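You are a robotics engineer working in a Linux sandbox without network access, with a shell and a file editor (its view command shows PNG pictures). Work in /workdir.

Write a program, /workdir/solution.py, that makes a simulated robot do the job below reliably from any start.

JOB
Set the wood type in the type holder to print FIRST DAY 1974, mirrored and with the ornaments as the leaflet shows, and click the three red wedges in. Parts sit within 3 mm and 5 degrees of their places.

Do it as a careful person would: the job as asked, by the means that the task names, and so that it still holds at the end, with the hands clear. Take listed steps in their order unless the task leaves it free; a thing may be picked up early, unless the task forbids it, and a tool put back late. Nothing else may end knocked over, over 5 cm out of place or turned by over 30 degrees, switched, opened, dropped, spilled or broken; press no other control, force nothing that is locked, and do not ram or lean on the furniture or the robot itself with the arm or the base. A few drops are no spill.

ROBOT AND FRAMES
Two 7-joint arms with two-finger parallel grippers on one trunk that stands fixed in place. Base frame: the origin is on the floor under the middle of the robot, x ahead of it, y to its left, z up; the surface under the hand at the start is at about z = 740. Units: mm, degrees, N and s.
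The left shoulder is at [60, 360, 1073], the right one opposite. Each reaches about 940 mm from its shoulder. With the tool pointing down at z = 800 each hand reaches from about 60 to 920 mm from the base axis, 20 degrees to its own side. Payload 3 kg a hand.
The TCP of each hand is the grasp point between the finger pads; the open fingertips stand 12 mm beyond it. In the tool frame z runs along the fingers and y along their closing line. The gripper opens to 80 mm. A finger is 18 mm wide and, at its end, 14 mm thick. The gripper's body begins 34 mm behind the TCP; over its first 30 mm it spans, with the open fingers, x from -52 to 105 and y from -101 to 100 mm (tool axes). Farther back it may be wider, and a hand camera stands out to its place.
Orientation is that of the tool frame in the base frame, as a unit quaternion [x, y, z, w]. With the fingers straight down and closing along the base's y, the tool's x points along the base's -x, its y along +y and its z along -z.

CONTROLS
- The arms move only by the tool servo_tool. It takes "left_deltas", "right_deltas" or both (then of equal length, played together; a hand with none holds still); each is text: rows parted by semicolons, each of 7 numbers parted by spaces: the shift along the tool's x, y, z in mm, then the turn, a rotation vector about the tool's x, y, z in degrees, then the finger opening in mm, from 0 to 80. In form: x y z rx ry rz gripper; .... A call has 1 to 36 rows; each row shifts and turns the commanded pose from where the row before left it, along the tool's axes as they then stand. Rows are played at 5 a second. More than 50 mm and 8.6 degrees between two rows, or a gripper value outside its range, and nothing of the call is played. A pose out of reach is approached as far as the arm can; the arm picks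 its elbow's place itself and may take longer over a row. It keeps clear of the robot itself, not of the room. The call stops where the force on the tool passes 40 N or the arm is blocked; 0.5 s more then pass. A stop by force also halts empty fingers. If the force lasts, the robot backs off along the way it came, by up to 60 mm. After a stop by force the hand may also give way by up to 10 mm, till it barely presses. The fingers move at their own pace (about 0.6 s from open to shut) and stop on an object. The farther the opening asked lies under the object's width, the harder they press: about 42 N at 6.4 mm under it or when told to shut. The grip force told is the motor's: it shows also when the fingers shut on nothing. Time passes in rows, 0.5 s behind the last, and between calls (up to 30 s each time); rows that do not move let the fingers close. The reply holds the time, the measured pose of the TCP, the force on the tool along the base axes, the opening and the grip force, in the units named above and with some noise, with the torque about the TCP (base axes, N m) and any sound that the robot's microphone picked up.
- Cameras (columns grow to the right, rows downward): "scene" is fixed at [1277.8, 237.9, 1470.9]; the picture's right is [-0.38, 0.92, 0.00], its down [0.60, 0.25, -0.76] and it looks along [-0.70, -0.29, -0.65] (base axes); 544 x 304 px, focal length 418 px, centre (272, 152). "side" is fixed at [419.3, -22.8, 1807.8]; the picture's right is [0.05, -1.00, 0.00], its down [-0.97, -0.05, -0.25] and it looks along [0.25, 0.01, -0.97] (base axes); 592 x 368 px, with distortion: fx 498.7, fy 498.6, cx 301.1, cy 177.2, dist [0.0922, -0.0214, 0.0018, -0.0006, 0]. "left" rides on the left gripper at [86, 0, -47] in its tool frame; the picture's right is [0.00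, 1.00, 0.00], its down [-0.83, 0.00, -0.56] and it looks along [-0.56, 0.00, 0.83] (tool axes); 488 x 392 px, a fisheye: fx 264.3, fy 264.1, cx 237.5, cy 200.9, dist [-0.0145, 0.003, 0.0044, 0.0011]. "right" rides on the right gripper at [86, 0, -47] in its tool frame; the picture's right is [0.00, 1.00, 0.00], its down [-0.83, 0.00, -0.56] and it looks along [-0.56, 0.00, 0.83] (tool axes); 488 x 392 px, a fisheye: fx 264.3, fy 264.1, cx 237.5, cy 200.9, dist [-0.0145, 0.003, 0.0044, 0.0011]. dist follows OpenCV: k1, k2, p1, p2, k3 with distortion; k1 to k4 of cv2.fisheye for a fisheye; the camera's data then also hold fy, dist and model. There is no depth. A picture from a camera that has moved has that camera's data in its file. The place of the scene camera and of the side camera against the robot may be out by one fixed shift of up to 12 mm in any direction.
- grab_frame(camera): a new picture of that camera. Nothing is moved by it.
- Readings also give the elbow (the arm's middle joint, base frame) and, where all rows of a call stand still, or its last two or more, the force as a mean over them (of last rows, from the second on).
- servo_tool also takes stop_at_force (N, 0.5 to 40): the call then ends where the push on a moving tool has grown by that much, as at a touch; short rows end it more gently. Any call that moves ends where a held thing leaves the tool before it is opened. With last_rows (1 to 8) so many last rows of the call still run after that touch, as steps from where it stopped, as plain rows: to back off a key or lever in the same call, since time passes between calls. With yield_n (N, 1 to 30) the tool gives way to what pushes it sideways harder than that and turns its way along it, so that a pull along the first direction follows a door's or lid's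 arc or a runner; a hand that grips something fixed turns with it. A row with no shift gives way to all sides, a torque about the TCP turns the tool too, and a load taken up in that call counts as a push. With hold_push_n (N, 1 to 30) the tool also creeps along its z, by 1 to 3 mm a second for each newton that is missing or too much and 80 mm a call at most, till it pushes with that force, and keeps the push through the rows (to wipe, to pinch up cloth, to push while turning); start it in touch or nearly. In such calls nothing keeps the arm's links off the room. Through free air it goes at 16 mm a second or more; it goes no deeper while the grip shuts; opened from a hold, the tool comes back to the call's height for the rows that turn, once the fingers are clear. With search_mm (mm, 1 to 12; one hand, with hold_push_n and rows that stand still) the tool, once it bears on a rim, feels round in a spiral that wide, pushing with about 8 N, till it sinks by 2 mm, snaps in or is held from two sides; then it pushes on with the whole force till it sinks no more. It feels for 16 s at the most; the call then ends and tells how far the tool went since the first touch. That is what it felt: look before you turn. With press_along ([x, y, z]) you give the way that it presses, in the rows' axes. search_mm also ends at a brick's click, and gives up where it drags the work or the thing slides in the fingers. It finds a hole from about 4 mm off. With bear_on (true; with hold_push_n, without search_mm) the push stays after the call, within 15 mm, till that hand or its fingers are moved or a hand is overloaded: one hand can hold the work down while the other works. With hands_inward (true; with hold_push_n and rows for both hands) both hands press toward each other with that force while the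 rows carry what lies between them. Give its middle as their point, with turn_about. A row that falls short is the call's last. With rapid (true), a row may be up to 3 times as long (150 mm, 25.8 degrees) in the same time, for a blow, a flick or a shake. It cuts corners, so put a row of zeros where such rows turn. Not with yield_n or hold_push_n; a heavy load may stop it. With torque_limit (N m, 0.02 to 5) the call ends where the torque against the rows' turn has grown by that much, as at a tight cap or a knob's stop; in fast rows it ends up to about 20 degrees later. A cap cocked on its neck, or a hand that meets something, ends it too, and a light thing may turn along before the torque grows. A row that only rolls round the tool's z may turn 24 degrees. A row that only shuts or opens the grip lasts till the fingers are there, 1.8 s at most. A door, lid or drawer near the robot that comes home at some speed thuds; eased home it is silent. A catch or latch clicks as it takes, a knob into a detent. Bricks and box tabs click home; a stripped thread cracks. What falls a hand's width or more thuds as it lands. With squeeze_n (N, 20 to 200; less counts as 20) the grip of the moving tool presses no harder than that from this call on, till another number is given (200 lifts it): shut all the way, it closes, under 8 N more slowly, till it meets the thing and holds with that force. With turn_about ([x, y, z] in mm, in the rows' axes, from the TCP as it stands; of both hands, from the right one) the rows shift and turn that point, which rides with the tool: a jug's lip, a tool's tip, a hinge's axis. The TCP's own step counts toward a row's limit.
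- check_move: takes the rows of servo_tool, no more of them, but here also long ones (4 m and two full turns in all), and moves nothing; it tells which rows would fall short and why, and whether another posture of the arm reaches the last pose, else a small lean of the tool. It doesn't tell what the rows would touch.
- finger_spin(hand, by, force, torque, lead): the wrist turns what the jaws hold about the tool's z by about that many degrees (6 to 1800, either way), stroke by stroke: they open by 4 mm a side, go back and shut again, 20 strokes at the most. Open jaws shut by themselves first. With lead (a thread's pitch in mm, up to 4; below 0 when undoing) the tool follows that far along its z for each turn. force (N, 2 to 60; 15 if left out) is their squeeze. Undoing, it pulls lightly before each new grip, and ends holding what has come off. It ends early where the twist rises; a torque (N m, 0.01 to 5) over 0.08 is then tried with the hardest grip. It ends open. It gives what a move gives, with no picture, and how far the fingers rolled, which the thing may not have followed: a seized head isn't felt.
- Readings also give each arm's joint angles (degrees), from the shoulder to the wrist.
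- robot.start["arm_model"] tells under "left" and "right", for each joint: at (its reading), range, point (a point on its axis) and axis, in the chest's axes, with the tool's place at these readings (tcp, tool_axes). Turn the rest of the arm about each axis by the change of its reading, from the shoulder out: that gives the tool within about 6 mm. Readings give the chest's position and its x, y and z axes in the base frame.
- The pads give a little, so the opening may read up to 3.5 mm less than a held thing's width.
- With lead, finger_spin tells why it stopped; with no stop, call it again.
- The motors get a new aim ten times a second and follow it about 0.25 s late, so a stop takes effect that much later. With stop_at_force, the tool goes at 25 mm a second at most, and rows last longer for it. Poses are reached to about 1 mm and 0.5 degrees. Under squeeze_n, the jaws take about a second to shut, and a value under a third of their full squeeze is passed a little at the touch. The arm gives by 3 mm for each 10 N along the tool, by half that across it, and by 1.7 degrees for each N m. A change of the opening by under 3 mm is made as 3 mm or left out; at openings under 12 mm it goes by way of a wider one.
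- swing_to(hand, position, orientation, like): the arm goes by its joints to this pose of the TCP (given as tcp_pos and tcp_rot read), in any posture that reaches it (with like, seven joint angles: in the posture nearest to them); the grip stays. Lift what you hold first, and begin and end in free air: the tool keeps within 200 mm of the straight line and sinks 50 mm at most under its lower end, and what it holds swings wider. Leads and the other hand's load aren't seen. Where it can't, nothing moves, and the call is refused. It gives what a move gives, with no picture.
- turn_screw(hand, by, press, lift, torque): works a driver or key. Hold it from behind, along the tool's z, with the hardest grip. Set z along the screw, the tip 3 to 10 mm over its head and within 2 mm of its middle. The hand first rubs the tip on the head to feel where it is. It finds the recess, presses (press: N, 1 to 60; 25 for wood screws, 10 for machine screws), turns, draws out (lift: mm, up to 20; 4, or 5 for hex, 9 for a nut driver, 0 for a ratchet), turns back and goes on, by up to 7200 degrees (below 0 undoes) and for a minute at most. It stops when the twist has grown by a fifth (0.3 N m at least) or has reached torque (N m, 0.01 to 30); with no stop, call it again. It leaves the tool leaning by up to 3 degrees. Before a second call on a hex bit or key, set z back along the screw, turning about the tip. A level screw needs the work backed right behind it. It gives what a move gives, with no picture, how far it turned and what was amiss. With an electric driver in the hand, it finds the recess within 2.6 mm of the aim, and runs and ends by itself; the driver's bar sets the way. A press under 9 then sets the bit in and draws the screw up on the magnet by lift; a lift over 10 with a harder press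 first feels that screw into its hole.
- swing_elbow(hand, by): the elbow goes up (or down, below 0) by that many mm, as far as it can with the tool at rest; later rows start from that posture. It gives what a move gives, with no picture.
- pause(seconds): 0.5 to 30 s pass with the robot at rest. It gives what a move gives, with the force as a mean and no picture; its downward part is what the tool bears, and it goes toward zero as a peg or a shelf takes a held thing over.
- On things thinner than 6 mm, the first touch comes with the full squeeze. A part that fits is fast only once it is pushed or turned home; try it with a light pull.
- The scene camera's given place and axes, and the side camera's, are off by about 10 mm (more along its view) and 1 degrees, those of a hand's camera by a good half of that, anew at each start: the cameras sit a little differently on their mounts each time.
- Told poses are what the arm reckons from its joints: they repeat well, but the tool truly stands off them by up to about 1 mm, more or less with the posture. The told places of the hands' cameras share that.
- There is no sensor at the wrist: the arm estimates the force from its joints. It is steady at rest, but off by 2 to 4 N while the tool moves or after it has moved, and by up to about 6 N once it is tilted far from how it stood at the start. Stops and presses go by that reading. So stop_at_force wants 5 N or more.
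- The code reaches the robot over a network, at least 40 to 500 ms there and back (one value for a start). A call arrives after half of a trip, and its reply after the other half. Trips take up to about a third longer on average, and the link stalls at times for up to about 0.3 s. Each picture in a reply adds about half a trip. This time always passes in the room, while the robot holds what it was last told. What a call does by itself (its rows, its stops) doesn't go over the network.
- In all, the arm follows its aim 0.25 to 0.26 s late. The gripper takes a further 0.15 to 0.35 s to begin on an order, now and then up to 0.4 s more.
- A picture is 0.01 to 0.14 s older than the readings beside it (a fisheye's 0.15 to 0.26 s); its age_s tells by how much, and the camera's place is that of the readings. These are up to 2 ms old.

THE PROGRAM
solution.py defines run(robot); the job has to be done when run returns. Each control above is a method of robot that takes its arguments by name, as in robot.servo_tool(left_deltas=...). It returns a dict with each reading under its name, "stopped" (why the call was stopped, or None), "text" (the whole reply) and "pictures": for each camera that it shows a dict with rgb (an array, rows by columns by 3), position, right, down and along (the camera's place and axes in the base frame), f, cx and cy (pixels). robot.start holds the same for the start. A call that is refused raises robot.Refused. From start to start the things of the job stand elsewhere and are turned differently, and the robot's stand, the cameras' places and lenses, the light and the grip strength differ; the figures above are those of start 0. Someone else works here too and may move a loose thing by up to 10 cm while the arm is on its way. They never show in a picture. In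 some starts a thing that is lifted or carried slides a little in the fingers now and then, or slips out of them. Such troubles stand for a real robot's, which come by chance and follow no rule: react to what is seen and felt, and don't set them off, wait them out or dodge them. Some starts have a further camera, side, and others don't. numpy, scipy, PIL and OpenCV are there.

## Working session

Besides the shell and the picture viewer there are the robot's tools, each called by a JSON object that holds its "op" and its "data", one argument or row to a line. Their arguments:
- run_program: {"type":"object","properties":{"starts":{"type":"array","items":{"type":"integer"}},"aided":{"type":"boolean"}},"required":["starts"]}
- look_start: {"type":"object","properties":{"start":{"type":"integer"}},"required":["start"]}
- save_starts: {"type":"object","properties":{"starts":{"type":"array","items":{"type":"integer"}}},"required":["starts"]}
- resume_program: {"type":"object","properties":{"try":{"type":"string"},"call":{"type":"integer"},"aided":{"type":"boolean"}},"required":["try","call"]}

Start 0 reads:
t: 0.0
left_tcp_pos: [516.5, 228.1, 1030.4]
left_tcp_rot: [0.0, 1.0, -0.001, 0.001]
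left_force: [0.0, 0.0, 0.0]
left_wrist_torque: [0.0, 0.0, 0.0]
left_grip_width: 79.9
left_grip_force: 0.1
left_joint angles: [10.4, -9.7, 5.6, 136.0, 1.2, 53.5, 15.2]
left_elbow: [86.0, 347.1, 1398.1]
right_tcp_pos: [484.3, -178.7, 1071.8]
right_tcp_rot: [-0.001, 1.0, 0.0, 0.0]
right_force: [0.0, 0.0, 0.0]
right_wrist_torque: [0.0, 0.0, 0.0]
right_grip_width: 79.9
right_grip_force: 0.1
right_joint angles: [13.1, -14.9, 9.5, 134.7, 2.8, 60.1, 20.8]
right_elbow: [54.1, -347.0, 1399.0]
chest position: [-0.1, -0.1, 1073.0]
chest axes: [[1.0, 0.0, 0.0], [0.0, 1.0, 0.0], [0.0, 0.0, 1.0]]
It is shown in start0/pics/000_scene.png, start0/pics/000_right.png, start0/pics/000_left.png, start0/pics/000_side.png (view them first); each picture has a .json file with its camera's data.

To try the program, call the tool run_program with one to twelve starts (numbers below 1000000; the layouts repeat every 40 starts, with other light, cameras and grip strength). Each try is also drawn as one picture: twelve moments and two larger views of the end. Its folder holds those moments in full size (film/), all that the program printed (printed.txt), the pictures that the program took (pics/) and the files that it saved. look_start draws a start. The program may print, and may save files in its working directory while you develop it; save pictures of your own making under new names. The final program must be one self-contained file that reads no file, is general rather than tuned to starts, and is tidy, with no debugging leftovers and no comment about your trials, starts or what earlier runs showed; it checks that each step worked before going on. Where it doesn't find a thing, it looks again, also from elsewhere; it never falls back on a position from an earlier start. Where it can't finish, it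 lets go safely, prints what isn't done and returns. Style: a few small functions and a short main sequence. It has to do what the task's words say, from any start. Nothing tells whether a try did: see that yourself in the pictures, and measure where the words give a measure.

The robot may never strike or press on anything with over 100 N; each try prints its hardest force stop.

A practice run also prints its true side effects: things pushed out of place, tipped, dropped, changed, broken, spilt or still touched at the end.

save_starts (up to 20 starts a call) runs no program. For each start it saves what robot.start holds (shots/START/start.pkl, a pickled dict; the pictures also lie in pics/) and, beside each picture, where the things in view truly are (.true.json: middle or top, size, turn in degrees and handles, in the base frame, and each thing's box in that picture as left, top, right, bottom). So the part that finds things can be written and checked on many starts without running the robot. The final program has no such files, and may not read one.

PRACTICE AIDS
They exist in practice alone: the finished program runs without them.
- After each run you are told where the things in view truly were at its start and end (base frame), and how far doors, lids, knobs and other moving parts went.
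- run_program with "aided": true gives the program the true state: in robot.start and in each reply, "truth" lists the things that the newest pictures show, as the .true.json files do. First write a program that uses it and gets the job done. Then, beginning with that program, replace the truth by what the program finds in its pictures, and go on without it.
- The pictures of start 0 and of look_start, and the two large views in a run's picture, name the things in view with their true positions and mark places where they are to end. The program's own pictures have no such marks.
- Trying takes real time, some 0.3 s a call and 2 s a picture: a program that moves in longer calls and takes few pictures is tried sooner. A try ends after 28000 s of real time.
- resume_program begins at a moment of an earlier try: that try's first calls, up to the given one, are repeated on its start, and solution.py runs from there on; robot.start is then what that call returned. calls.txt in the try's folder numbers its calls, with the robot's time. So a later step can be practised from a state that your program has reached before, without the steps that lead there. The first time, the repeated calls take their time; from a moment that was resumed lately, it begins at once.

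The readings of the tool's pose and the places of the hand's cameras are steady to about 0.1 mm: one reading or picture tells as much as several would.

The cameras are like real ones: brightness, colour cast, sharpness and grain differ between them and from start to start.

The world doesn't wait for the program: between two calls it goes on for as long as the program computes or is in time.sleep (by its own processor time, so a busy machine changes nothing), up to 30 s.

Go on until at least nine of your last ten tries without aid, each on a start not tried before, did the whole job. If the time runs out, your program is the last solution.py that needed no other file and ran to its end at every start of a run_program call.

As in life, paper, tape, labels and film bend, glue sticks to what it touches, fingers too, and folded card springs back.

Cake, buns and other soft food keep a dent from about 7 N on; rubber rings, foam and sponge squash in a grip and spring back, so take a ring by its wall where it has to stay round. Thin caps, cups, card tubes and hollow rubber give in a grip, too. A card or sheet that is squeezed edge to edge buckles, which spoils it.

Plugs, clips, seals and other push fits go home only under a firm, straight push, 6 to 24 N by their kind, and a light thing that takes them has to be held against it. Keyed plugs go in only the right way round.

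```bash
cd /workdir; ls -laR . | head -50; cat start0/pics/*.json; nproc; free -g; python3 -V; pip list 2>/dev/null
```

```text
.:
total 16
drwxr-xr-x  4 agent agent 4096 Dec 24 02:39 .
drwxr-xr-x 22 root  root  4096 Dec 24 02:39 ..
drwxr-xr-x  2 agent agent 4096 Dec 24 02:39 pics
drwxr-xr-x  3 agent agent 4096 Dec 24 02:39 start0

./pics:
total 8
drwxr-xr-x 2 agent agent 4096 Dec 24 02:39 .
drwxr-xr-x 4 agent agent 4096 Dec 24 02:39 ..

./start0:
total 12
drwxr-xr-x 3 agent agent 4096 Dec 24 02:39 .
drwxr-xr-x 4 agent agent 4096 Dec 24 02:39 ..
drwxr-xr-x 2 agent agent 4096 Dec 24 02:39 pics

./start0/pics:
total 1216
drwxr-xr-x 2 agent agent   4096 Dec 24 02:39 .
drwxr-xr-x 3 agent agent   4096 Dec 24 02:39 ..
-rw-r--r-- 1 agent agent    270 Jan  1  1970 000_left.json
-rw-r--r-- 1 agent agent 308201 Jan  1  1970 000_left.png
-rw-r--r-- 1 agent agent    267 Jan  1  1970 000_right.json
-rw-r--r-- 1 agent agent 299839 Jan  1  1970 000_right.png
-rw-r--r-- 1 agent agent    195 Jan  1  1970 000_scene.json
-rw-r--r-- 1 agent agent 252997 Jan  1  1970 000_scene.png
-rw-r--r-- 1 agent agent    275 Jan  1  1970 000_side.json
-rw-r--r-- 1 agent agent 350199 Jan  1  1970 000_side.png
{"position": [429.7, 226.8, 1078.0], "right": [0.0016, 1.0, -0.0018], "down": [0.8254, -0.0003, 0.5646], "along": [0.5646, -0.0024, -0.8254], "f": 264.3, "cx": 237.5, "cy": 200.9, "fy": 264.1, "dist": [-0.0145, 0.003, 0.0044, 0.0011], "model": "fisheye", "age_s": 0.205}{"position": [398.4, -179.2, 1119.7], "right": [-0.0, 1.0, -0.001], "down": [0.8267, 0.0006, 0.5628], "along": [0.5628, -0.0009, -0.8267], "f": 264.3, "cx": 237.5, "cy": 200.9, "fy": 264.1, "dist": [-0.0145, 0.003, 0.0044, 0.0011], "model": "fisheye", "age_s": 0.223}{"position": [1277.8, 237.9, 1470.9], "right": [-0.3834, 0.9236, 0.0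], "down": [0.5984, 0.2484, -0.7617], "along": [-0.7035, -0.292, -0.648], "f": 417.6, "cx": 272.0, "cy": 152.0, "age_s": 0.106}{"position": [419.3, -22.8, 1807.8], "right": [0.0473, -0.9989, 0.0], "down": [-0.9675, -0.0458, -0.2488], "along": [0.2485, 0.0118, -0.9686], "f": 498.7, "cx": 301.1, "cy": 177.2, "fy": 498.6, "dist": [0.0922, -0.0214, 0.0018, -0.0006, 0], "model": "radial", "age_s": 0.114}2
               total        used        free      shared  buff/cache   available
Mem:               3           0           3           0           0           3
Swap:              0           0           0
Python 3.13.15
```

View /workdir/start0/pics/000_scene.png

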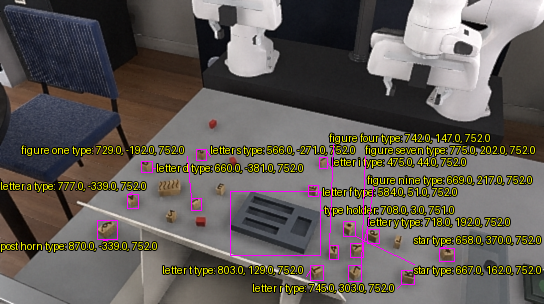

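View /workdir/start0/pics/000_right.png

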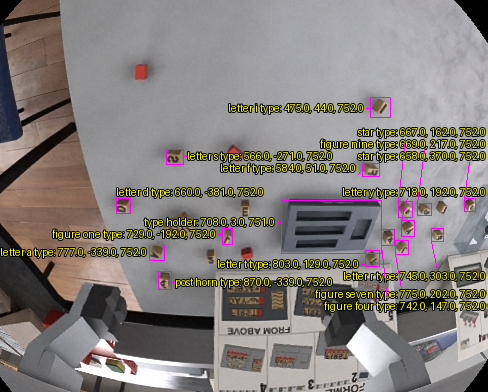

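View /workdir/start0/pics/000_left.png

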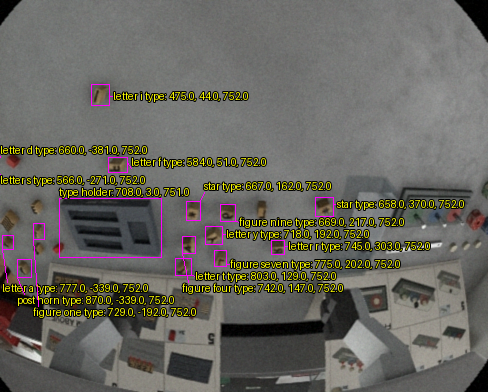

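View /workdir/start0/pics/000_side.png

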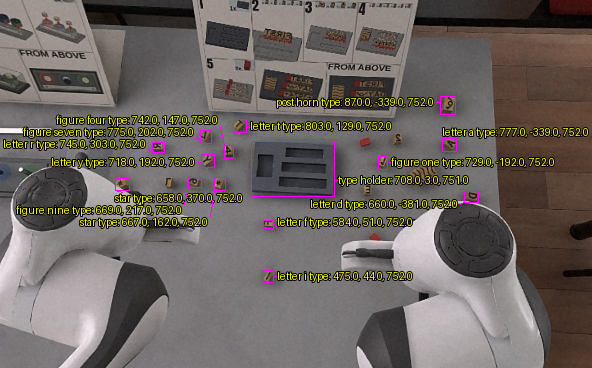

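{"op": "save_starts", "data": {
  "starts": [0,1,2,3,4,5,6,7,8,9,10,11,12,13,14,15,16,17,18,19]
}}

```text
shots/0: start.pkl, pics/000_scene.true.json, pics/000_right.true.json, pics/000_left.true.json, pics/000_side.true.json
shots/1: start.pkl, pics/000_scene.true.json, pics/000_right.true.json, pics/000_left.true.json, pics/000_side.true.json
shots/2: start.pkl, pics/000_scene.true.json, pics/000_right.true.json, pics/000_left.true.json, pics/000_side.true.json
shots/3: start.pkl, pics/000_scene.true.json, pics/000_right.true.json, pics/000_left.true.json, pics/000_side.true.json
shots/4: start.pkl, pics/000_scene.true.json, pics/000_right.true.json, pics/000_left.true.json, pics/000_side.true.json
shots/5: start.pkl, pics/000_scene.true.json, pics/000_right.true.json, pics/000_left.true.json, pics/000_side.true.json
shots/6: start.pkl, pics/000_scene.true.json, pics/000_right.true.json, pics/000_left.true.json, pics/000_side.true.json
shots/7: start.pkl, pics/000_scene.true.json, pics/000_right.true.json, pics/000_left.true.json, pics/000_side.true.json
shots/8: start.pkl, pics/000_scene.true.json, pics/000_right.true.json, pics/000_left.true.json, pics/000_side.true.json
shots/9: start.pkl, pics/000_scene.true.json, pics/000_right.true.json, pics/000_left.true.json, pics/000_side.true.json
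shots/10: start.pkl, pics/000_scene.true.json, pics/000_right.true.json, pics/000_left.true.json, pics/000_side.true.json
shots/11: start.pkl, pics/000_scene.true.json, pics/000_right.true.json, pics/000_left.true.json, pics/000_side.true.json
shots/12: start.pkl, pics/000_scene.true.json, pics/000_right.true.json, pics/000_left.true.json, pics/000_side.true.json
shots/13: start.pkl, pics/000_scene.true.json, pics/000_right.true.json, pics/000_left.true.json, pics/000_side.true.json
shots/14: start.pkl, pics/000_scene.true.json, pics/000_right.true.json, pics/000_left.true.json, pics/000_side.true.json
shots/15: start.pkl, pics/000_scene.true.json, pics/000_right.true.json, pics/000_left.true.json, pics/000_side.true.json
shots/16: start.pkl, pics/000_scene.true.json, pics/000_right.true.json, pics/000_left.true.json, pics/000_side.true.json
shots/17: start.pkl, pics/000_scene.true.json, pics/000_right.true.json, pics/000_left.true.json, pics/000_side.true.json
shots/18: start.pkl, pics/000_scene.true.json, pics/000_right.true.json, pics/000_left.true.json, pics/000_side.true.json
shots/19: start.pkl, pics/000_scene.true.json, pics/000_right.true.json, pics/000_left.true.json, pics/000_side.true.json
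```

```bash
cd /workdir; python3 -c "
import numpy, scipy, cv2, PIL
print(numpy.__version__, scipy.__version__, cv2.__version__, PIL.__version__)"; python3 -c "import torch" ; python3 -c "import sklearn"; python3 -c "import matplotlib"; which gcc g++ cc; fc-list | head
```

```text
2.3.5 1.16.1 4.12.0 12.3.0Traceback (most recent call last):
  File "<string>", line 1, in <module>
    import torch
ModuleNotFoundError: No module named 'torch'
Traceback (most recent call last):
  File "<string>", line 1, in <module>
    import sklearn
ModuleNotFoundError: No module named 'sklearn'
Traceback (most recent call last):
  File "<string>", line 1, in <module>
    import matplotlib
ModuleNotFoundError: No module named 'matplotlib'
which: no gcc in (/usr/local/sbin:/usr/local/bin:/usr/sbin:/usr/bin:/sbin:/bin)
which: no g++ in (/usr/local/sbin:/usr/local/bin:/usr/sbin:/usr/bin:/sbin:/bin)
which: no cc in (/usr/local/sbin:/usr/local/bin:/usr/sbin:/usr/bin:/sbin:/bin)
bash: fc-list: command not found
```

{"op": "save_starts", "data": {
  "starts": [20,21,22,23,24,25,26,27,28,29,30,31,32,33,34,35,36,37,38,39]
}}

```text
shots/20: start.pkl, pics/000_scene.true.json, pics/000_right.true.json, pics/000_left.true.json, pics/000_side.true.json
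shots/21: start.pkl, pics/000_scene.true.json, pics/000_right.true.json, pics/000_left.true.json, pics/000_side.true.json
shots/22: start.pkl, pics/000_scene.true.json, pics/000_right.true.json, pics/000_left.true.json, pics/000_side.true.json
shots/23: start.pkl, pics/000_scene.true.json, pics/000_right.true.json, pics/000_left.true.json, pics/000_side.true.json
shots/24: start.pkl, pics/000_scene.true.json, pics/000_right.true.json, pics/000_left.true.json, pics/000_side.true.json
shots/25: start.pkl, pics/000_scene.true.json, pics/000_right.true.json, pics/000_left.true.json, pics/000_side.true.json
shots/26: start.pkl, pics/000_scene.true.json, pics/000_right.true.json, pics/000_left.true.json, pics/000_side.true.json
shots/27: start.pkl, pics/000_scene.true.json, pics/000_right.true.json, pics/000_left.true.json, pics/000_side.true.json
shots/28: start.pkl, pics/000_scene.true.json, pics/000_right.true.json, pics/000_left.true.json, pics/000_side.true.json
shots/29: start.pkl, pics/000_scene.true.json, pics/000_right.true.json, pics/000_left.true.json, pics/000_side.true.json
shots/30: start.pkl, pics/000_scene.true.json, pics/000_right.true.json, pics/000_left.true.json, pics/000_side.true.json
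shots/31: start.pkl, pics/000_scene.true.json, pics/000_right.true.json, pics/000_left.true.json, pics/000_side.true.json
shots/32: start.pkl, pics/000_scene.true.json, pics/000_right.true.json, pics/000_left.true.json, pics/000_side.true.json
shots/33: start.pkl, pics/000_scene.true.json, pics/000_right.true.json, pics/000_left.true.json, pics/000_side.true.json
shots/34: start.pkl, pics/000_scene.true.json, pics/000_right.true.json, pics/000_left.true.json, pics/000_side.true.json
shots/35: start.pkl, pics/000_scene.true.json, pics/000_right.true.json, pics/000_left.true.json, pics/000_side.true.json
shots/36: start.pkl, pics/000_scene.true.json, pics/000_right.true.json, pics/000_left.true.json, pics/000_side.true.json
shots/37: start.pkl, pics/000_scene.true.json, pics/000_right.true.json, pics/000_left.true.json, pics/000_side.true.json
shots/38: start.pkl, pics/000_scene.true.json, pics/000_right.true.json, pics/000_left.true.json, pics/000_side.true.json
shots/39: start.pkl, pics/000_scene.true.json, pics/000_right.true.json, pics/000_left.true.json, pics/000_side.true.json
```

```bash
cd /workdir; ls shots/0 shots/0/pics; cat shots/0/pics/000_side.true.json; echo; python3 -c "
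import pickle
d=pickle.load(open('shots/0/start.pkl','rb'))
for k,v in d.items():
    if k=='pictures':
        for c,p in v.items(): print(c,{a:(b if a!='rgb' else b.shape) for a,b in p.items()})
    else: print(k,repr(v))
"
```

```text
shots/0:
pics
start.pkl

shots/0/pics:
000_left.json
000_left.png
000_left.true.json
000_right.json
000_right.png
000_right.true.json
000_scene.json
000_scene.png
000_scene.true.json
000_side.json
000_side.png
000_side.true.json
{"time_s": 0.0, "things": [{"name": "type holder", "centre": [708.0, 3.0, 751.0], "size": [176.0, 112.0, 22.0], "yaw": -91.0, "tilt": 0, "foot_top_z": [740.0, 762.0], "box": [251, 141, 334, 196]}, {"name": "letter f type", "centre": [584.0, 51.0, 752.0], "size": [13.0, 21.0, 23.0], "yaw": -4.0, "tilt": 0, "foot_top_z": [740.0, 763.0], "box": [263, 220, 273, 228]}, {"name": "letter i type", "centre": [475.0, 44.0, 752.0], "size": [10.0, 21.0, 23.0], "yaw": -118.0, "tilt": 0, "foot_top_z": [740.0, 763.0], "box": [263, 270, 273, 282]}, {"name": "letter r type", "centre": [745.0, 303.0, 752.0], "size": [15.0, 21.0, 23.0], "yaw": 5.0, "tilt": 0, "foot_top_z": [740.0, 763.0], "box": [152, 142, 164, 152]}, {"name": "letter s type", "centre": [566.0, -271.0, 752.0], "size": [14.0, 21.0, 23.0], "yaw": -5.0, "tilt": 0, "foot_top_z": [740.0, 763.0]}, {"name": "letter t type", "centre": [803.0, 129.0, 752.0], "size": [16.0, 21.0, 23.0], "yaw": -130.0, "tilt": 0, "foot_top_z": [740.0, 763.0], "box": [233, 119, 246, 132]}, {"name": "letter d type", "centre": [660.0, -381.0, 752.0], "size": [16.0, 21.0, 23.0], "yaw": -9.0, "tilt": 0, "foot_top_z": [740.0, 763.0], "box": [464, 191, 478, 202]}, {"name": "letter a type", "centre": [777.0, -339.0, 752.0], "size": [17.0, 21.0, 23.0], "yaw": -36.0, "tilt": 0, "foot_top_z": [740.0, 763.0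], "box": [442, 138, 456, 151]}, {"name": "letter y type", "centre": [718.0, 192.0, 752.0], "size": [16.0, 21.0, 23.0], "yaw": -141.0, "tilt": 0, "foot_top_z": [740.0, 763.0], "box": [201, 154, 214, 167]}, {"name": "post horn type", "centre": [870.0, -339.0, 752.0], "size": [33.0, 21.0, 23.0], "yaw": -11.0, "tilt": 0, "foot_top_z": [740.0, 763.0], "box": [440, 96, 455, 114]}, {"name": "star type", "centre": [658.0, 370.0, 752.0], "size": [16.0, 21.0, 23.0], "yaw": -152.0, "tilt": 0, "foot_top_z": [740.0, 763.0], "box": [115, 178, 129, 190]}, {"name": "figure one type", "centre": [729.0, -192.0, 752.0], "size": [12.0, 21.0, 23.0], "yaw": 69.0, "tilt": 0, "foot_top_z": [740.0, 763.0], "box": [378, 156, 387, 169]}, {"name": "figure nine type", "centre": [669.0, 217.0, 752.0], "size": [14.0, 21.0, 23.0], "yaw": 168.0, "tilt": 0, "foot_top_z": [740.0, 763.0], "box": [188, 177, 201, 187]}, {"name": "figure seven type", "centre": [775.0, 202.0, 752.0], "size": [14.0, 21.0, 23.0], "yaw": 65.0, "tilt": 0, "foot_top_z": [740.0, 763.0], "box": [200, 130, 211, 143]}, {"name": "figure four type", "centre": [742.0, 147.0, 752.0], "size": [16.0, 21.0, 23.0], "yaw": -80.0, "tilt": 0, "foot_top_z": [740.0, 763.0], "box": [224, 145, 233, 158]}, {"name": "star type", "centre": [667.0, 162.0, 752.0], "size": [16.0, 21.0, 23.0], "yaw": -108.0, "tilt": 0, "foot_top_z": [740.0, 763.0], "box": [214, 177, 225, 190]}]}
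stopped None
text 't: 0.0\nleft_tcp_pos: [516.5, 228.1, 1030.4]\nleft_tcp_rot: [0.0, 1.0, -0.001, 0.001]\nleft_force: [0.0, 0.0, 0.0]\nleft_wrist_torque: [0.0, 0.0, 0.0]\nleft_grip_width: 79.9\nleft_grip_force: 0.1\nleft_joint angles: [10.4, -9.7, 5.6, 136.0, 1.2, 53.5, 15.2]\nleft_elbow: [86.0, 347.1, 1398.1]\nright_tcp_pos: [484.3, -178.7, 1071.8]\nright_tcp_rot: [-0.001, 1.0, 0.0, 0.0]\nright_force: [0.0, 0.0, 0.0]\nright_wrist_torque: [0.0, 0.0, 0.0]\nright_grip_width: 79.9\nright_grip_force: 0.1\nright_joint angles: [13.1, -14.9, 9.5, 134.7, 2.8, 60.1, 20.8]\nright_elbow: [54.1, -347.0, 1399.0]\nchest position: [-0.1, -0.1, 1073.0]\nchest axes: [[1.0, 0.0, 0.0], [0.0, 1.0, 0.0], [0.0, 0.0, 1.0]]'
t 0.0
left_tcp_pos [516.5, 228.1, 1030.4]
left_tcp_rot [0.0, 1.0, -0.001, 0.001]
left_force [0.0, 0.0, 0.0]
left_wrist_torque [0.0, 0.0, 0.0]
left_grip_width 79.9
left_grip_force 0.1
left_joint angles [10.4, -9.7, 5.6, 136.0, 1.2, 53.5, 15.2]
left_elbow [86.0, 347.1, 1398.1]
right_tcp_pos [484.3, -178.7, 1071.8]
right_tcp_rot [-0.001, 1.0, 0.0, 0.0]
right_force [0.0, 0.0, 0.0]
right_wrist_torque [0.0, 0.0, 0.0]
right_grip_width 79.9
right_grip_force 0.1
right_joint angles [13.1, -14.9, 9.5, 134.7, 2.8, 60.1, 20.8]
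right_elbow [54.1, -347.0, 1399.0]
chest position [-0.1, -0.1, 1073.0]
chest axes [[1.0, 0.0, 0.0], [0.0, 1.0, 0.0], [0.0, 0.0, 1.0]]
scene {'position': array([1277.8,  237.9, 1470.9]), 'right': array([-0.3834,  0.9236,  0.    ]), 'down': array([ 0.5984,  0.2484, -0.7617]), 'along': array([-0.7035, -0.292 , -0.648 ]), 'f': 417.6, 'cx': 272.0, 'cy': 152.0, 'age_s': 0.106, 'rgb': (304, 544, 3)}
right {'position': array([ 398.4, -179.2, 1119.7]), 'right': array([-0.   ,  1.   , -0.001]), 'down': array([8.267e-01, 6.000e-04, 5.628e-01]), 'along': array([ 0.5628, -0.0009, -0.8267]), 'f': 264.3, 'cx': 237.5, 'cy': 200.9, 'fy': 264.1, 'dist': array([-0.0145,  0.003 ,  0.0044,  0.0011]), 'model': 'fisheye', 'age_s': 0.223, 'rgb': (392, 488, 3)}
left {'position': array([ 429.7,  226.8, 1078. ]), 'right': array([ 0.0016,  1.    , -0.0018]), 'down': array([ 8.254e-01, -3.000e-04,  5.646e-01]), 'along': array([ 0.5646, -0.0024, -0.8254]), 'f': 264.3, 'cx': 237.5, 'cy': 200.9, 'fy': 264.1, 'dist': array([-0.0145,  0.003 ,  0.0044,  0.0011]), 'model': 'fisheye', 'age_s': 0.205, 'rgb': (392, 488, 3)}
side {'position': array([ 419.3,  -22.8, 1807.8]), 'right': array([ 0.0473, -0.9989,  0.    ]), 'down': array([-0.9675, -0.0458, -0.2488]), 'along': array([ 0.2485,  0.0118, -0.9686]), 'f': 498.7, 'cx': 301.1, 'cy': 177.2, 'fy': 498.6, 'dist': array([ 0.0922, -0.0214,  0.0018, -0.0006,  0.    ]), 'model': 'radial', 'age_s': 0.114, 'rgb': (368, 592, 3)}
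arm_model {'left': {'at': [10.39, -9.68, 5.61, 135.98, 1.22, 53.54, 15.16], 'range': [[-164.0, 164.0], [-99.0, 99.0], [-164.0, 164.0], [6.0, 174.0], [-164.0, 164.0], [-33.0, 179.0], [-209.0, 119.0]], 'point': [[60.0, 360.0, 0.0], [60.0, 360.0, 0.0], [7.7, 369.6, 311.5], [85.9, 347.1, 325.3], [431.1, 251.3, 164.2], [431.1, 251.3, 164.2], [516.2, 228.1, 57.4]], 'axis': [[0.0, 0.0, -1.0], [0.1804, 0.9836, 0.0], [0.1654, -0.0303, -0.9858], [0.2743, 0.9615, 0.0164], [-0.7772, 0.2116, 0.5926], [0.2622, 0.965, -0.0007], [-0.0018, 0.0012, 1.0]], 'slides': [False, False, False, False, False, False, False], 'tcp': [516.4, 228.0, -42.6], 'tool_axes': [[-1.0, 0.0007, -0.0018], [0.0007, 1.0, -0.0012], [0.0018, -0.0012, -1.0]]}, 'right': {'at': [13.06, -14.89, 9.54, 134.68, 2.81, 60.05, 20.83], 'range': [[-164.0, 164.0], [-99.0, 99.0], [-164.0, 164.0], [6.0, 174.0], [-164.0, 164.0], [-33.0, 179.0], [-209.0, 119.0]], 'point': [[60.0, -360.0, 0.0], [60.0, -360.0, 0.0], [-19.1, -378.3, 305.4], [54.4, -347.3, 326.3], [402.2, -210.2, 205.9], [402.2, -210.2, 205.9], [484.5, -178.9, 98.9]], 'axis': [[0.0, 0.0, 1.0], [-0.2259, 0.9741, 0.0], [-0.2504, -0.0581, 0.9664], [-0.3789, 0.9245, -0.0426], [0.8095, 0.3088, -0.4993], [-0.3564, 0.9343, -0.0001], [-0.0001, -0.0001, -1.0]], 'slides': [False, False, False, False, False, False, False], 'tcp': [484.4, -178.9, -1.1], 'tool_axes': [[-1.0, -0.001, 0.0001], [-0.001, 1.0, -0.0001], [-0.0001, -0.0001, -1.0]]}}
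```

```bash
cd /workdir; mkdir -p dev view; cat > dev/summ.py <<'E'
import json,glob,pickle
for s in range(40):
    th={}
    for f in glob.glob(f'shots/{s}/pics/*.true.json'):
        for t in json.load(open(f))['things']:
            th[(t['name'],tuple(t['centre']))]=t
    d=pickle.load(open(f'shots/{s}/start.pkl','rb'))
    h=[t for t in th.values() if t['name']=='type holder'][0]
    ty=[t for t in th.values() if t['name']!='type holder']
    xs=[t['centre'][0] for t in ty]; ys=[t['centre'][1] for t in ty]
    print(s,len(th),h['centre'],h['yaw'],h['size'],'x',min(xs),max(xs),'y',min(ys),max(ys),'tilts',set(t['tilt'] for t in ty),list(d['pictures']),d['left_tcp_pos'],d['right_tcp_pos'],d['chest position'],d['pictures']['left']['rgb'].shape,d['pictures']['left']['f'],d['pictures']['right']['f'])
E
python3 dev/summ.py
python3 -c "
import cv2
for c in ['left','right','side','scene']:
    im=cv2.imread(f'shots/0/pics/000_{c}.png'); cv2.imwrite(f'view/{c}.png',cv2.resize(im,None,fx=3,fy=3,interpolation=cv2.INTER_CUBIC))
"
```

```text
0 16 [708.0, 3.0, 751.0] -91.0 [176.0, 112.0, 22.0] x 475.0 870.0 y -381.0 370.0 tilts {0} ['scene', 'right', 'left', 'side'] [516.5, 228.1, 1030.4] [484.3, -178.7, 1071.8] [-0.1, -0.1, 1073.0] (392, 488, 3) 264.3 264.3
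1 16 [700.0, 197.0, 751.0] -87.0 [176.0, 112.0, 22.0] x 505.0 807.0 y -168.0 538.0 tilts {0} ['scene', 'right', 'left', 'side'] [463.9, 450.9, 1081.1] [481.5, -61.5, 1039.6] [-0.0, 0.0, 1072.9] (392, 488, 3) 264.3 264.3
2 16 [708.0, 35.0, 751.0] 176.0 [176.0, 112.0, 22.0] x 506.0 898.0 y -260.0 376.0 tilts {0} ['scene', 'right', 'left', 'side'] [540.9, 278.0, 1088.6] [615.9, -248.5, 1009.1] [0.1, 0.0, 1072.9] (392, 488, 3) 264.3 264.3
3 16 [725.0, 140.0, 751.0] -90.0 [176.0, 112.0, 22.0] x 521.0 854.0 y -66.0 396.0 tilts {0} ['scene', 'right', 'left', 'side'] [516.3, 311.9, 1042.6] [554.6, -150.3, 1078.4] [-0.1, -0.1, 1073.0] (392, 488, 3) 264.3 264.3
4 16 [657.0, -11.0, 751.0] -112.0 [176.0, 112.0, 22.0] x 463.0 819.0 y -217.0 358.0 tilts {0} ['scene', 'right', 'left', 'side'] [482.2, 267.9, 1063.8] [623.1, -250.9, 1044.9] [0.1, 0.1, 1072.9] (392, 488, 3) 264.3 264.3
5 16 [814.0, 224.0, 751.0] -122.0 [176.0, 112.0, 22.0] x 557.0 898.0 y -90.0 544.0 tilts {0} ['scene', 'right', 'left', 'side'] [533.3, 409.8, 1016.2] [506.9, -87.9, 1049.0] [-0.1, 0.0, 1072.9] (392, 488, 3) 264.3 264.3
6 16 [750.0, 160.0, 751.0] -93.0 [176.0, 112.0, 22.0] x 545.0 837.0 y -225.0 530.0 tilts {0} ['scene', 'right', 'left', 'side'] [548.1, 386.2, 1065.9] [596.9, -136.3, 1065.8] [0.1, 0.1, 1073.0] (392, 488, 3) 264.3 264.3
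7 16 [702.0, -17.0, 751.0] 93.0 [176.0, 112.0, 22.0] x 481.0 786.0 y -208.0 366.0 tilts {0} ['scene', 'right', 'left', 'side'] [491.4, 154.1, 1040.8] [591.6, -199.5, 1079.0] [0.1, 0.1, 1073.0] (392, 488, 3) 264.3 264.3
8 16 [682.0, 82.0, 751.0] -92.0 [176.0, 112.0, 22.0] x 484.0 860.0 y -297.0 442.0 tilts {0} ['scene', 'right', 'left', 'side'] [548.5, 361.6, 1022.1] [499.8, -179.6, 986.1] [-0.1, -0.1, 1073.1] (392, 488, 3) 264.3 264.3
9 16 [676.0, -19.0, 751.0] -93.0 [176.0, 112.0, 22.0] x 498.0 851.0 y -327.0 361.0 tilts {0} ['scene', 'right', 'left', 'side'] [607.5, 310.0, 1013.2] [599.5, -249.9, 1018.0] [0.0, -0.2, 1072.8] (392, 488, 3) 264.3 264.3
10 16 [656.0, 15.0, 751.0] -169.0 [176.0, 112.0, 22.0] x 510.0 847.0 y -348.0 335.0 tilts {0} ['scene', 'right', 'left', 'side'] [477.4, 251.3, 1000.6] [508.9, -235.9, 986.8] [0.0, -0.2, 1073.0] (392, 488, 3) 264.3 264.3
11 16 [664.0, 24.0, 751.0] 83.0 [176.0, 112.0, 22.0] x 452.0 827.0 y -334.0 357.0 tilts {0} ['scene', 'right', 'left', 'side'] [503.0, 176.7, 1025.6] [535.9, -177.4, 1016.4] [0.1, -0.1, 1073.2] (392, 488, 3) 264.3 264.3
12 16 [659.0, 68.0, 751.0] 88.0 [176.0, 112.0, 22.0] x 423.0 845.0 y -341.0 371.0 tilts {0} ['scene', 'right', 'left', 'side'] [585.8, 226.8, 1058.0] [536.8, -182.1, 1026.9] [0.1, 0.0, 1072.9] (392, 488, 3) 264.3 264.3
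13 16 [500.0, 188.0, 751.0] -164.0 [176.0, 112.0, 22.0] x 599.0 831.0 y -281.0 439.0 tilts {0} ['scene', 'right', 'left', 'side'] [536.8, 274.3, 1036.5] [599.6, -101.0, 1081.3] [0.0, -0.0, 1073.1] (392, 488, 3) 264.3 264.3
14 16 [673.0, -8.0, 751.0] -92.0 [176.0, 112.0, 22.0] x 409.0 848.0 y -307.0 370.0 tilts {0} ['scene', 'right', 'left', 'side'] [451.5, 257.3, 1082.0] [565.7, -249.9, 1090.0] [-0.0, 0.1, 1072.9] (392, 488, 3) 264.3 264.3
15 16 [722.0, 175.0, 751.0] -121.0 [176.0, 112.0, 22.0] x 481.0 851.0 y -195.0 533.0 tilts {0} ['scene', 'right', 'left', 'side'] [401.1, 367.5, 1055.5] [552.1, -27.5, 1028.8] [0.1, -0.1, 1072.9] (392, 488, 3) 264.3 264.3
16 16 [675.0, 90.0, 751.0] -90.0 [176.0, 112.0, 22.0] x 511.0 919.0 y -300.0 422.0 tilts {0} ['scene', 'right', 'left', 'side'] [566.5, 318.1, 1068.9] [616.0, -206.8, 985.0] [-0.0, 0.1, 1073.0] (392, 488, 3) 264.3 264.3
17 16 [730.0, 98.0, 751.0] -88.0 [176.0, 112.0, 22.0] x 546.0 874.0 y -270.0 479.0 tilts {0} ['scene', 'right', 'left', 'side'] [508.9, 316.1, 984.3] [515.2, -112.3, 1025.9] [0.0, -0.0, 1073.0] (392, 488, 3) 264.3 264.3
18 16 [688.0, 61.0, 751.0] -82.0 [176.0, 112.0, 22.0] x 490.0 810.0 y -193.0 478.0 tilts {0} ['scene', 'right', 'left', 'side'] [517.8, 413.7, 1079.3] [649.9, -183.2, 1068.6] [0.0, 0.0, 1073.1] (392, 488, 3) 264.3 264.3
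19 16 [703.0, 150.0, 751.0] 113.0 [176.0, 112.0, 22.0] x 518.0 793.0 y -167.0 473.0 tilts {0} ['scene', 'right', 'left', 'side'] [474.7, 270.3, 1010.1] [618.9, -141.0, 1008.7] [-0.1, -0.1, 1073.1] (392, 488, 3) 264.3 264.3
20 16 [668.0, 8.0, 751.0] -84.0 [176.0, 112.0, 22.0] x 456.0 794.0 y -259.0 329.0 tilts {0} ['scene', 'right', 'left', 'side'] [599.9, 203.5, 1026.1] [612.0, -305.6, 1015.3] [-0.1, -0.0, 1073.1] (392, 488, 3) 264.3 264.3
21 16 [751.0, 75.0, 751.0] 97.0 [176.0, 112.0, 22.0] x 456.0 855.0 y -251.0 466.0 tilts {0} ['scene', 'right', 'left', 'side'] [449.1, 308.6, 985.8] [504.9, -128.6, 1028.3] [-0.0, 0.2, 1073.0] (392, 488, 3) 264.3 264.3
22 16 [675.0, -10.0, 751.0] -90.0 [176.0, 112.0, 22.0] x 541.0 798.0 y -239.0 369.0 tilts {0} ['scene', 'right', 'left', 'side'] [589.6, 218.8, 1008.4] [555.0, -212.0, 1047.3] [0.1, -0.0, 1073.1] (392, 488, 3) 264.3 264.3
23 16 [685.0, -13.0, 751.0] -93.0 [176.0, 112.0, 22.0] x 453.0 814.0 y -355.0 344.0 tilts {0} ['scene', 'right', 'left', 'side'] [636.7, 188.3, 1024.6] [537.2, -306.7, 1036.6] [0.2, 0.2, 1073.0] (392, 488, 3) 264.3 264.3
24 16 [675.0, 140.0, 751.0] -90.0 [176.0, 112.0, 22.0] x 491.0 803.0 y -83.0 474.0 tilts {0} ['scene', 'right', 'left', 'side'] [400.6, 368.4, 989.1] [483.1, -43.7, 1007.7] [0.1, 0.1, 1073.0] (392, 488, 3) 264.3 264.3
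25 16 [551.0, 120.0, 751.0] 91.0 [176.0, 112.0, 22.0] x 516.0 822.0 y -159.0 491.0 tilts {0} ['scene', 'right', 'left', 'side'] [445.5, 363.1, 1064.4] [615.4, -163.6, 1053.3] [0.0, 0.1, 1072.9] (392, 488, 3) 264.3 264.3
26 16 [676.0, 112.0, 751.0] -88.0 [176.0, 112.0, 22.0] x 464.0 880.0 y -194.0 392.0 tilts {0} ['scene', 'right', 'left', 'side'] [614.4, 321.4, 997.8] [521.0, -171.0, 1026.1] [-0.1, -0.0, 1073.0] (392, 488, 3) 264.3 264.3
27 16 [730.0, 140.0, 751.0] -88.0 [176.0, 112.0, 22.0] x 439.0 905.0 y -226.0 478.0 tilts {0} ['scene', 'right', 'left', 'side'] [560.0, 415.4, 1042.2] [627.3, -217.4, 982.0] [-0.1, -0.1, 1073.1] (392, 488, 3) 264.3 264.3
28 16 [575.0, 41.0, 751.0] -6.0 [176.0, 112.0, 22.0] x 524.0 929.0 y -219.0 410.0 tilts {0} ['scene', 'right', 'left', 'side'] [565.4, 224.7, 989.1] [545.4, -214.3, 1001.2] [-0.0, -0.1, 1072.8] (392, 488, 3) 264.3 264.3
29 16 [574.0, 2.0, 751.0] 169.0 [176.0, 112.0, 22.0] x 575.0 824.0 y -243.0 403.0 tilts {0} ['scene', 'right', 'left', 'side'] [465.4, 225.9, 1049.5] [645.0, -264.1, 1048.4] [0.2, 0.0, 1073.0] (392, 488, 3) 264.3 264.3
30 16 [669.0, 5.0, 751.0] -91.0 [176.0, 112.0, 22.0] x 520.0 819.0 y -322.0 299.0 tilts {0} ['scene', 'right', 'left', 'side'] [593.6, 212.3, 1075.6] [528.2, -210.9, 1009.2] [0.2, 0.1, 1072.9] (392, 488, 3) 264.3 264.3
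31 16 [665.0, 101.0, 751.0] -93.0 [176.0, 112.0, 22.0] x 486.0 759.0 y -275.0 364.0 tilts {0} ['scene', 'right', 'left', 'side'] [592.4, 289.7, 1027.3] [585.5, -177.6, 1027.7] [0.0, 0.0, 1072.9] (392, 488, 3) 264.3 264.3
32 16 [675.0, 190.0, 751.0] -90.0 [176.0, 112.0, 22.0] x 455.0 895.0 y -65.0 541.0 tilts {0} ['scene', 'right', 'left', 'side'] [451.8, 368.4, 985.4] [483.7, -36.7, 1038.3] [-0.1, 0.0, 1073.1] (392, 488, 3) 264.3 264.3
33 16 [549.0, 123.0, 751.0] 11.0 [176.0, 112.0, 22.0] x 526.0 889.0 y -188.0 442.0 tilts {0} ['scene', 'right', 'left', 'side'] [515.0, 364.7, 1084.7] [537.6, -114.1, 1067.6] [0.1, 0.0, 1073.1] (392, 488, 3) 264.3 264.3
34 16 [694.0, 22.0, 751.0] -90.0 [176.0, 112.0, 22.0] x 499.0 806.0 y -345.0 327.0 tilts {0} ['scene', 'right', 'left', 'side'] [512.7, 263.4, 1056.1] [535.3, -181.1, 1032.6] [0.1, -0.0, 1073.2] (392, 488, 3) 264.3 264.3
35 16 [659.0, -10.0, 751.0] -90.0 [176.0, 112.0, 22.0] x 462.0 772.0 y -312.0 366.0 tilts {0} ['scene', 'right', 'left', 'side'] [516.2, 216.1, 1072.1] [459.6, -233.0, 1016.6] [0.0, 0.0, 1073.1] (392, 488, 3) 264.3 264.3
36 16 [756.0, 118.0, 751.0] -87.0 [176.0, 112.0, 22.0] x 532.0 888.0 y -149.0 503.0 tilts {0} ['scene', 'right', 'left', 'side'] [465.7, 394.7, 1077.7] [520.4, -141.1, 1039.3] [-0.0, 0.1, 1073.3] (392, 488, 3) 264.3 264.3
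37 16 [725.0, 140.0, 751.0] -90.0 [176.0, 112.0, 22.0] x 523.0 853.0 y -173.0 425.0 tilts {0} ['scene', 'right', 'left', 'side'] [454.0, 247.3, 1060.5] [688.6, -112.2, 1056.9] [0.1, 0.1, 1073.0] (392, 488, 3) 264.3 264.3
38 16 [675.0, 12.0, 751.0] -80.0 [176.0, 112.0, 22.0] x 479.0 825.0 y -321.0 404.0 tilts {0} ['scene', 'right', 'left', 'side'] [495.8, 240.5, 1012.0] [566.3, -160.7, 985.1] [-0.0, -0.1, 1073.1] (392, 488, 3) 264.3 264.3
39 16 [723.0, 61.0, 751.0] -91.0 [176.0, 112.0, 22.0] x 488.0 841.0 y -330.0 326.0 tilts {0} ['scene', 'right', 'left', 'side'] [487.1, 289.7, 992.9] [628.2, -177.7, 1022.8] [-0.0, 0.0, 1073.0] (392, 488, 3) 264.3 264.3
```

View /workdir/view/side.png

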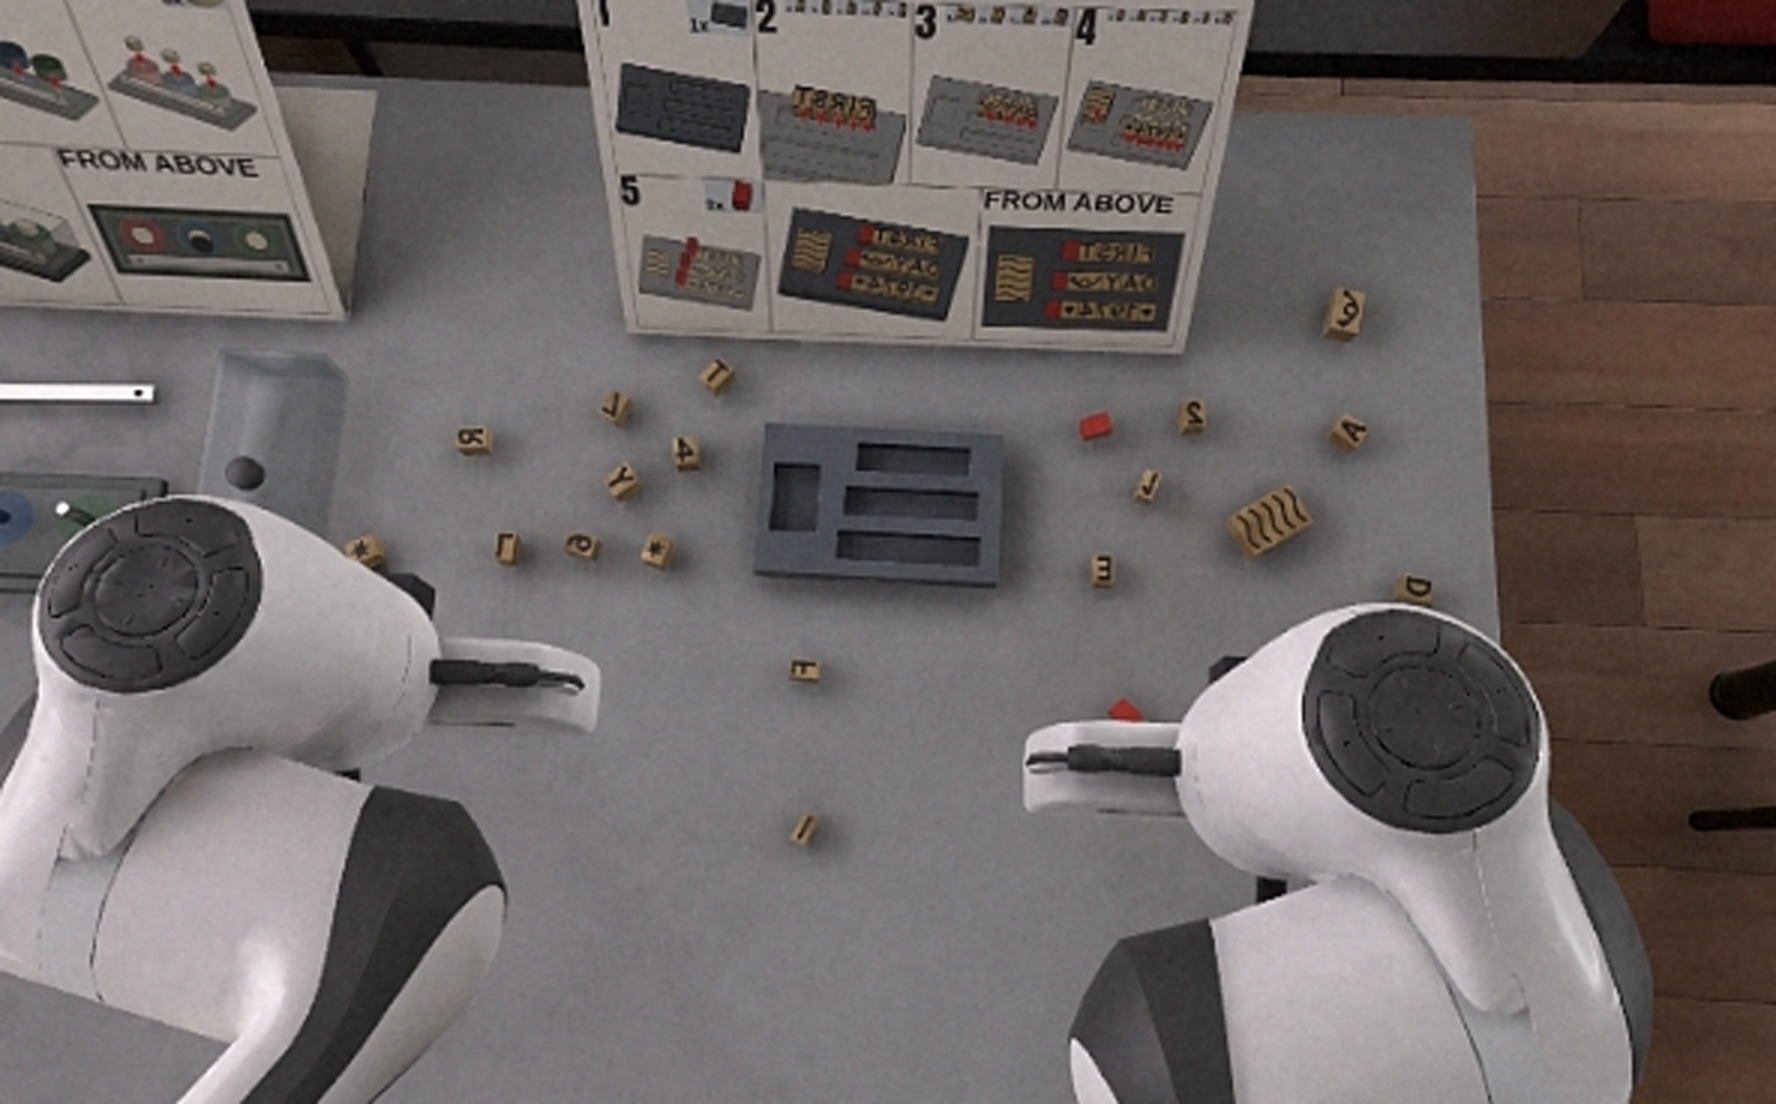

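View /workdir/view/right.png

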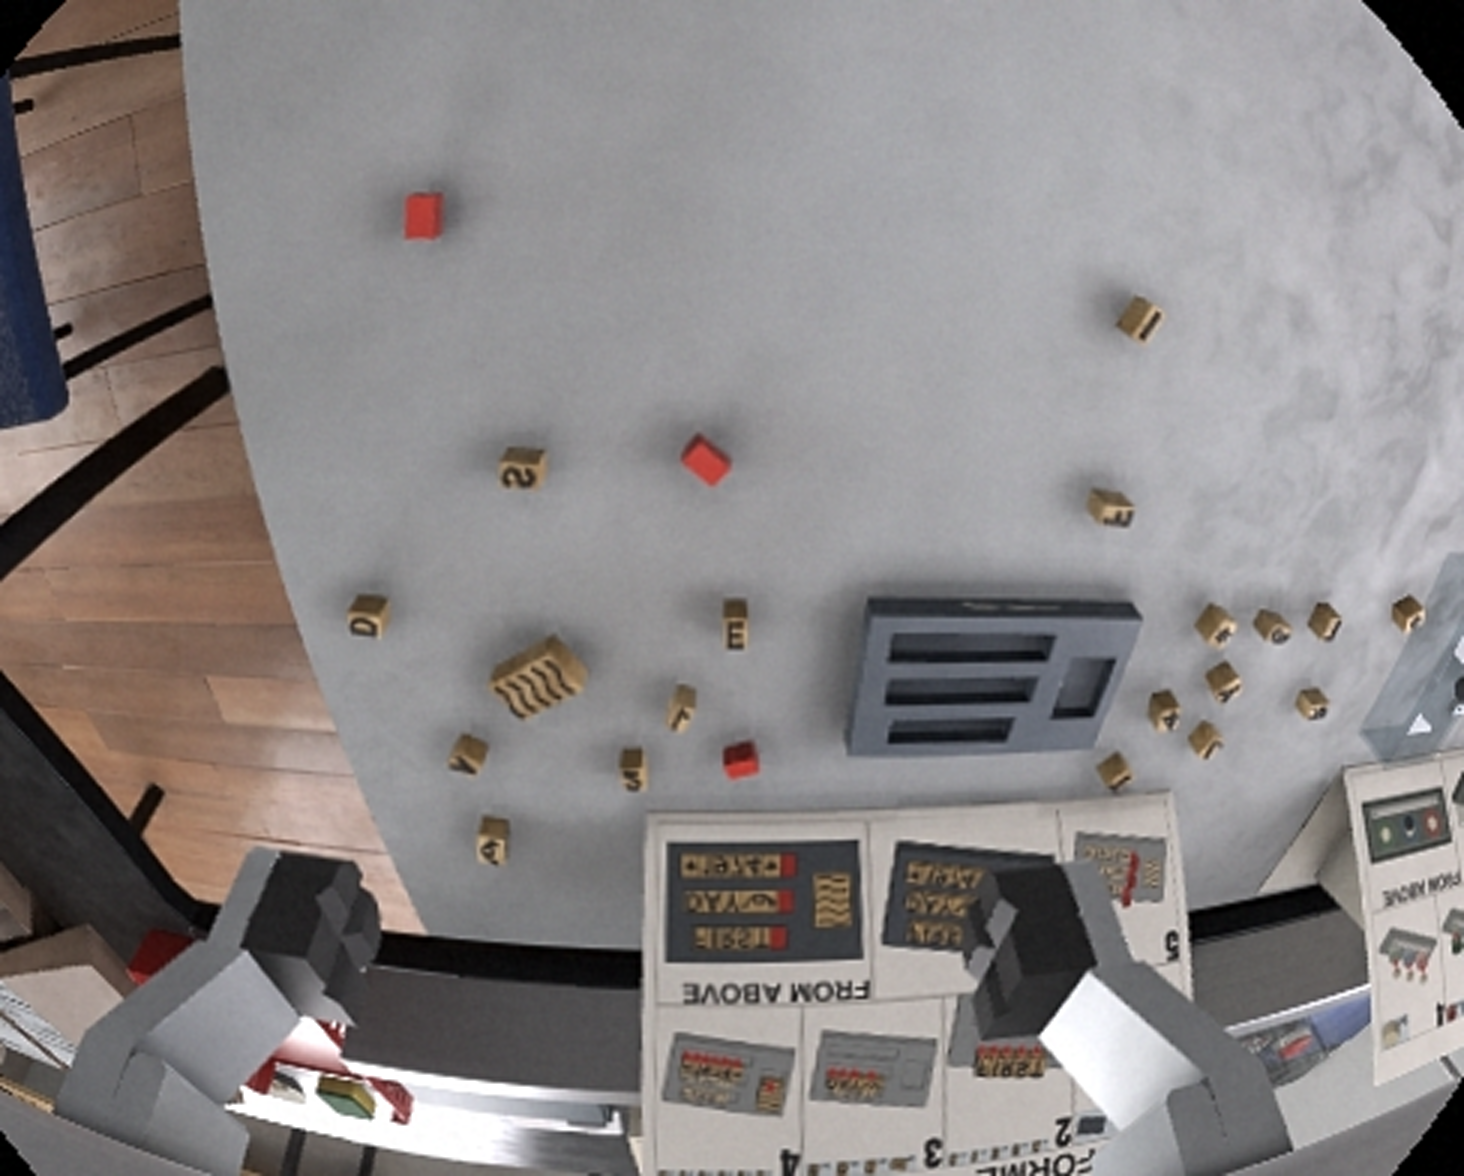

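```bash
cd /workdir; python3 -c "
import cv2,numpy as np
for k in range(4):
    ims=[]
    for s in range(k*12,k*12+12):
        if s<40:
            im=cv2.imread(f'shots/{s}/pics/000_side.png'); im=cv2.resize(im,(592,368)); cv2.putText(im,str(s),(5,360),0,1,(0,255,255),2)
        else: im=np.zeros((368,592,3),np.uint8)
        ims.append(im)
    cv2.imwrite(f'view/sheet{k}.png',np.vstack([np.hstack(ims[i*3:i*3+3]) for i in range(4)]))
"
```

```text
(no output)
```

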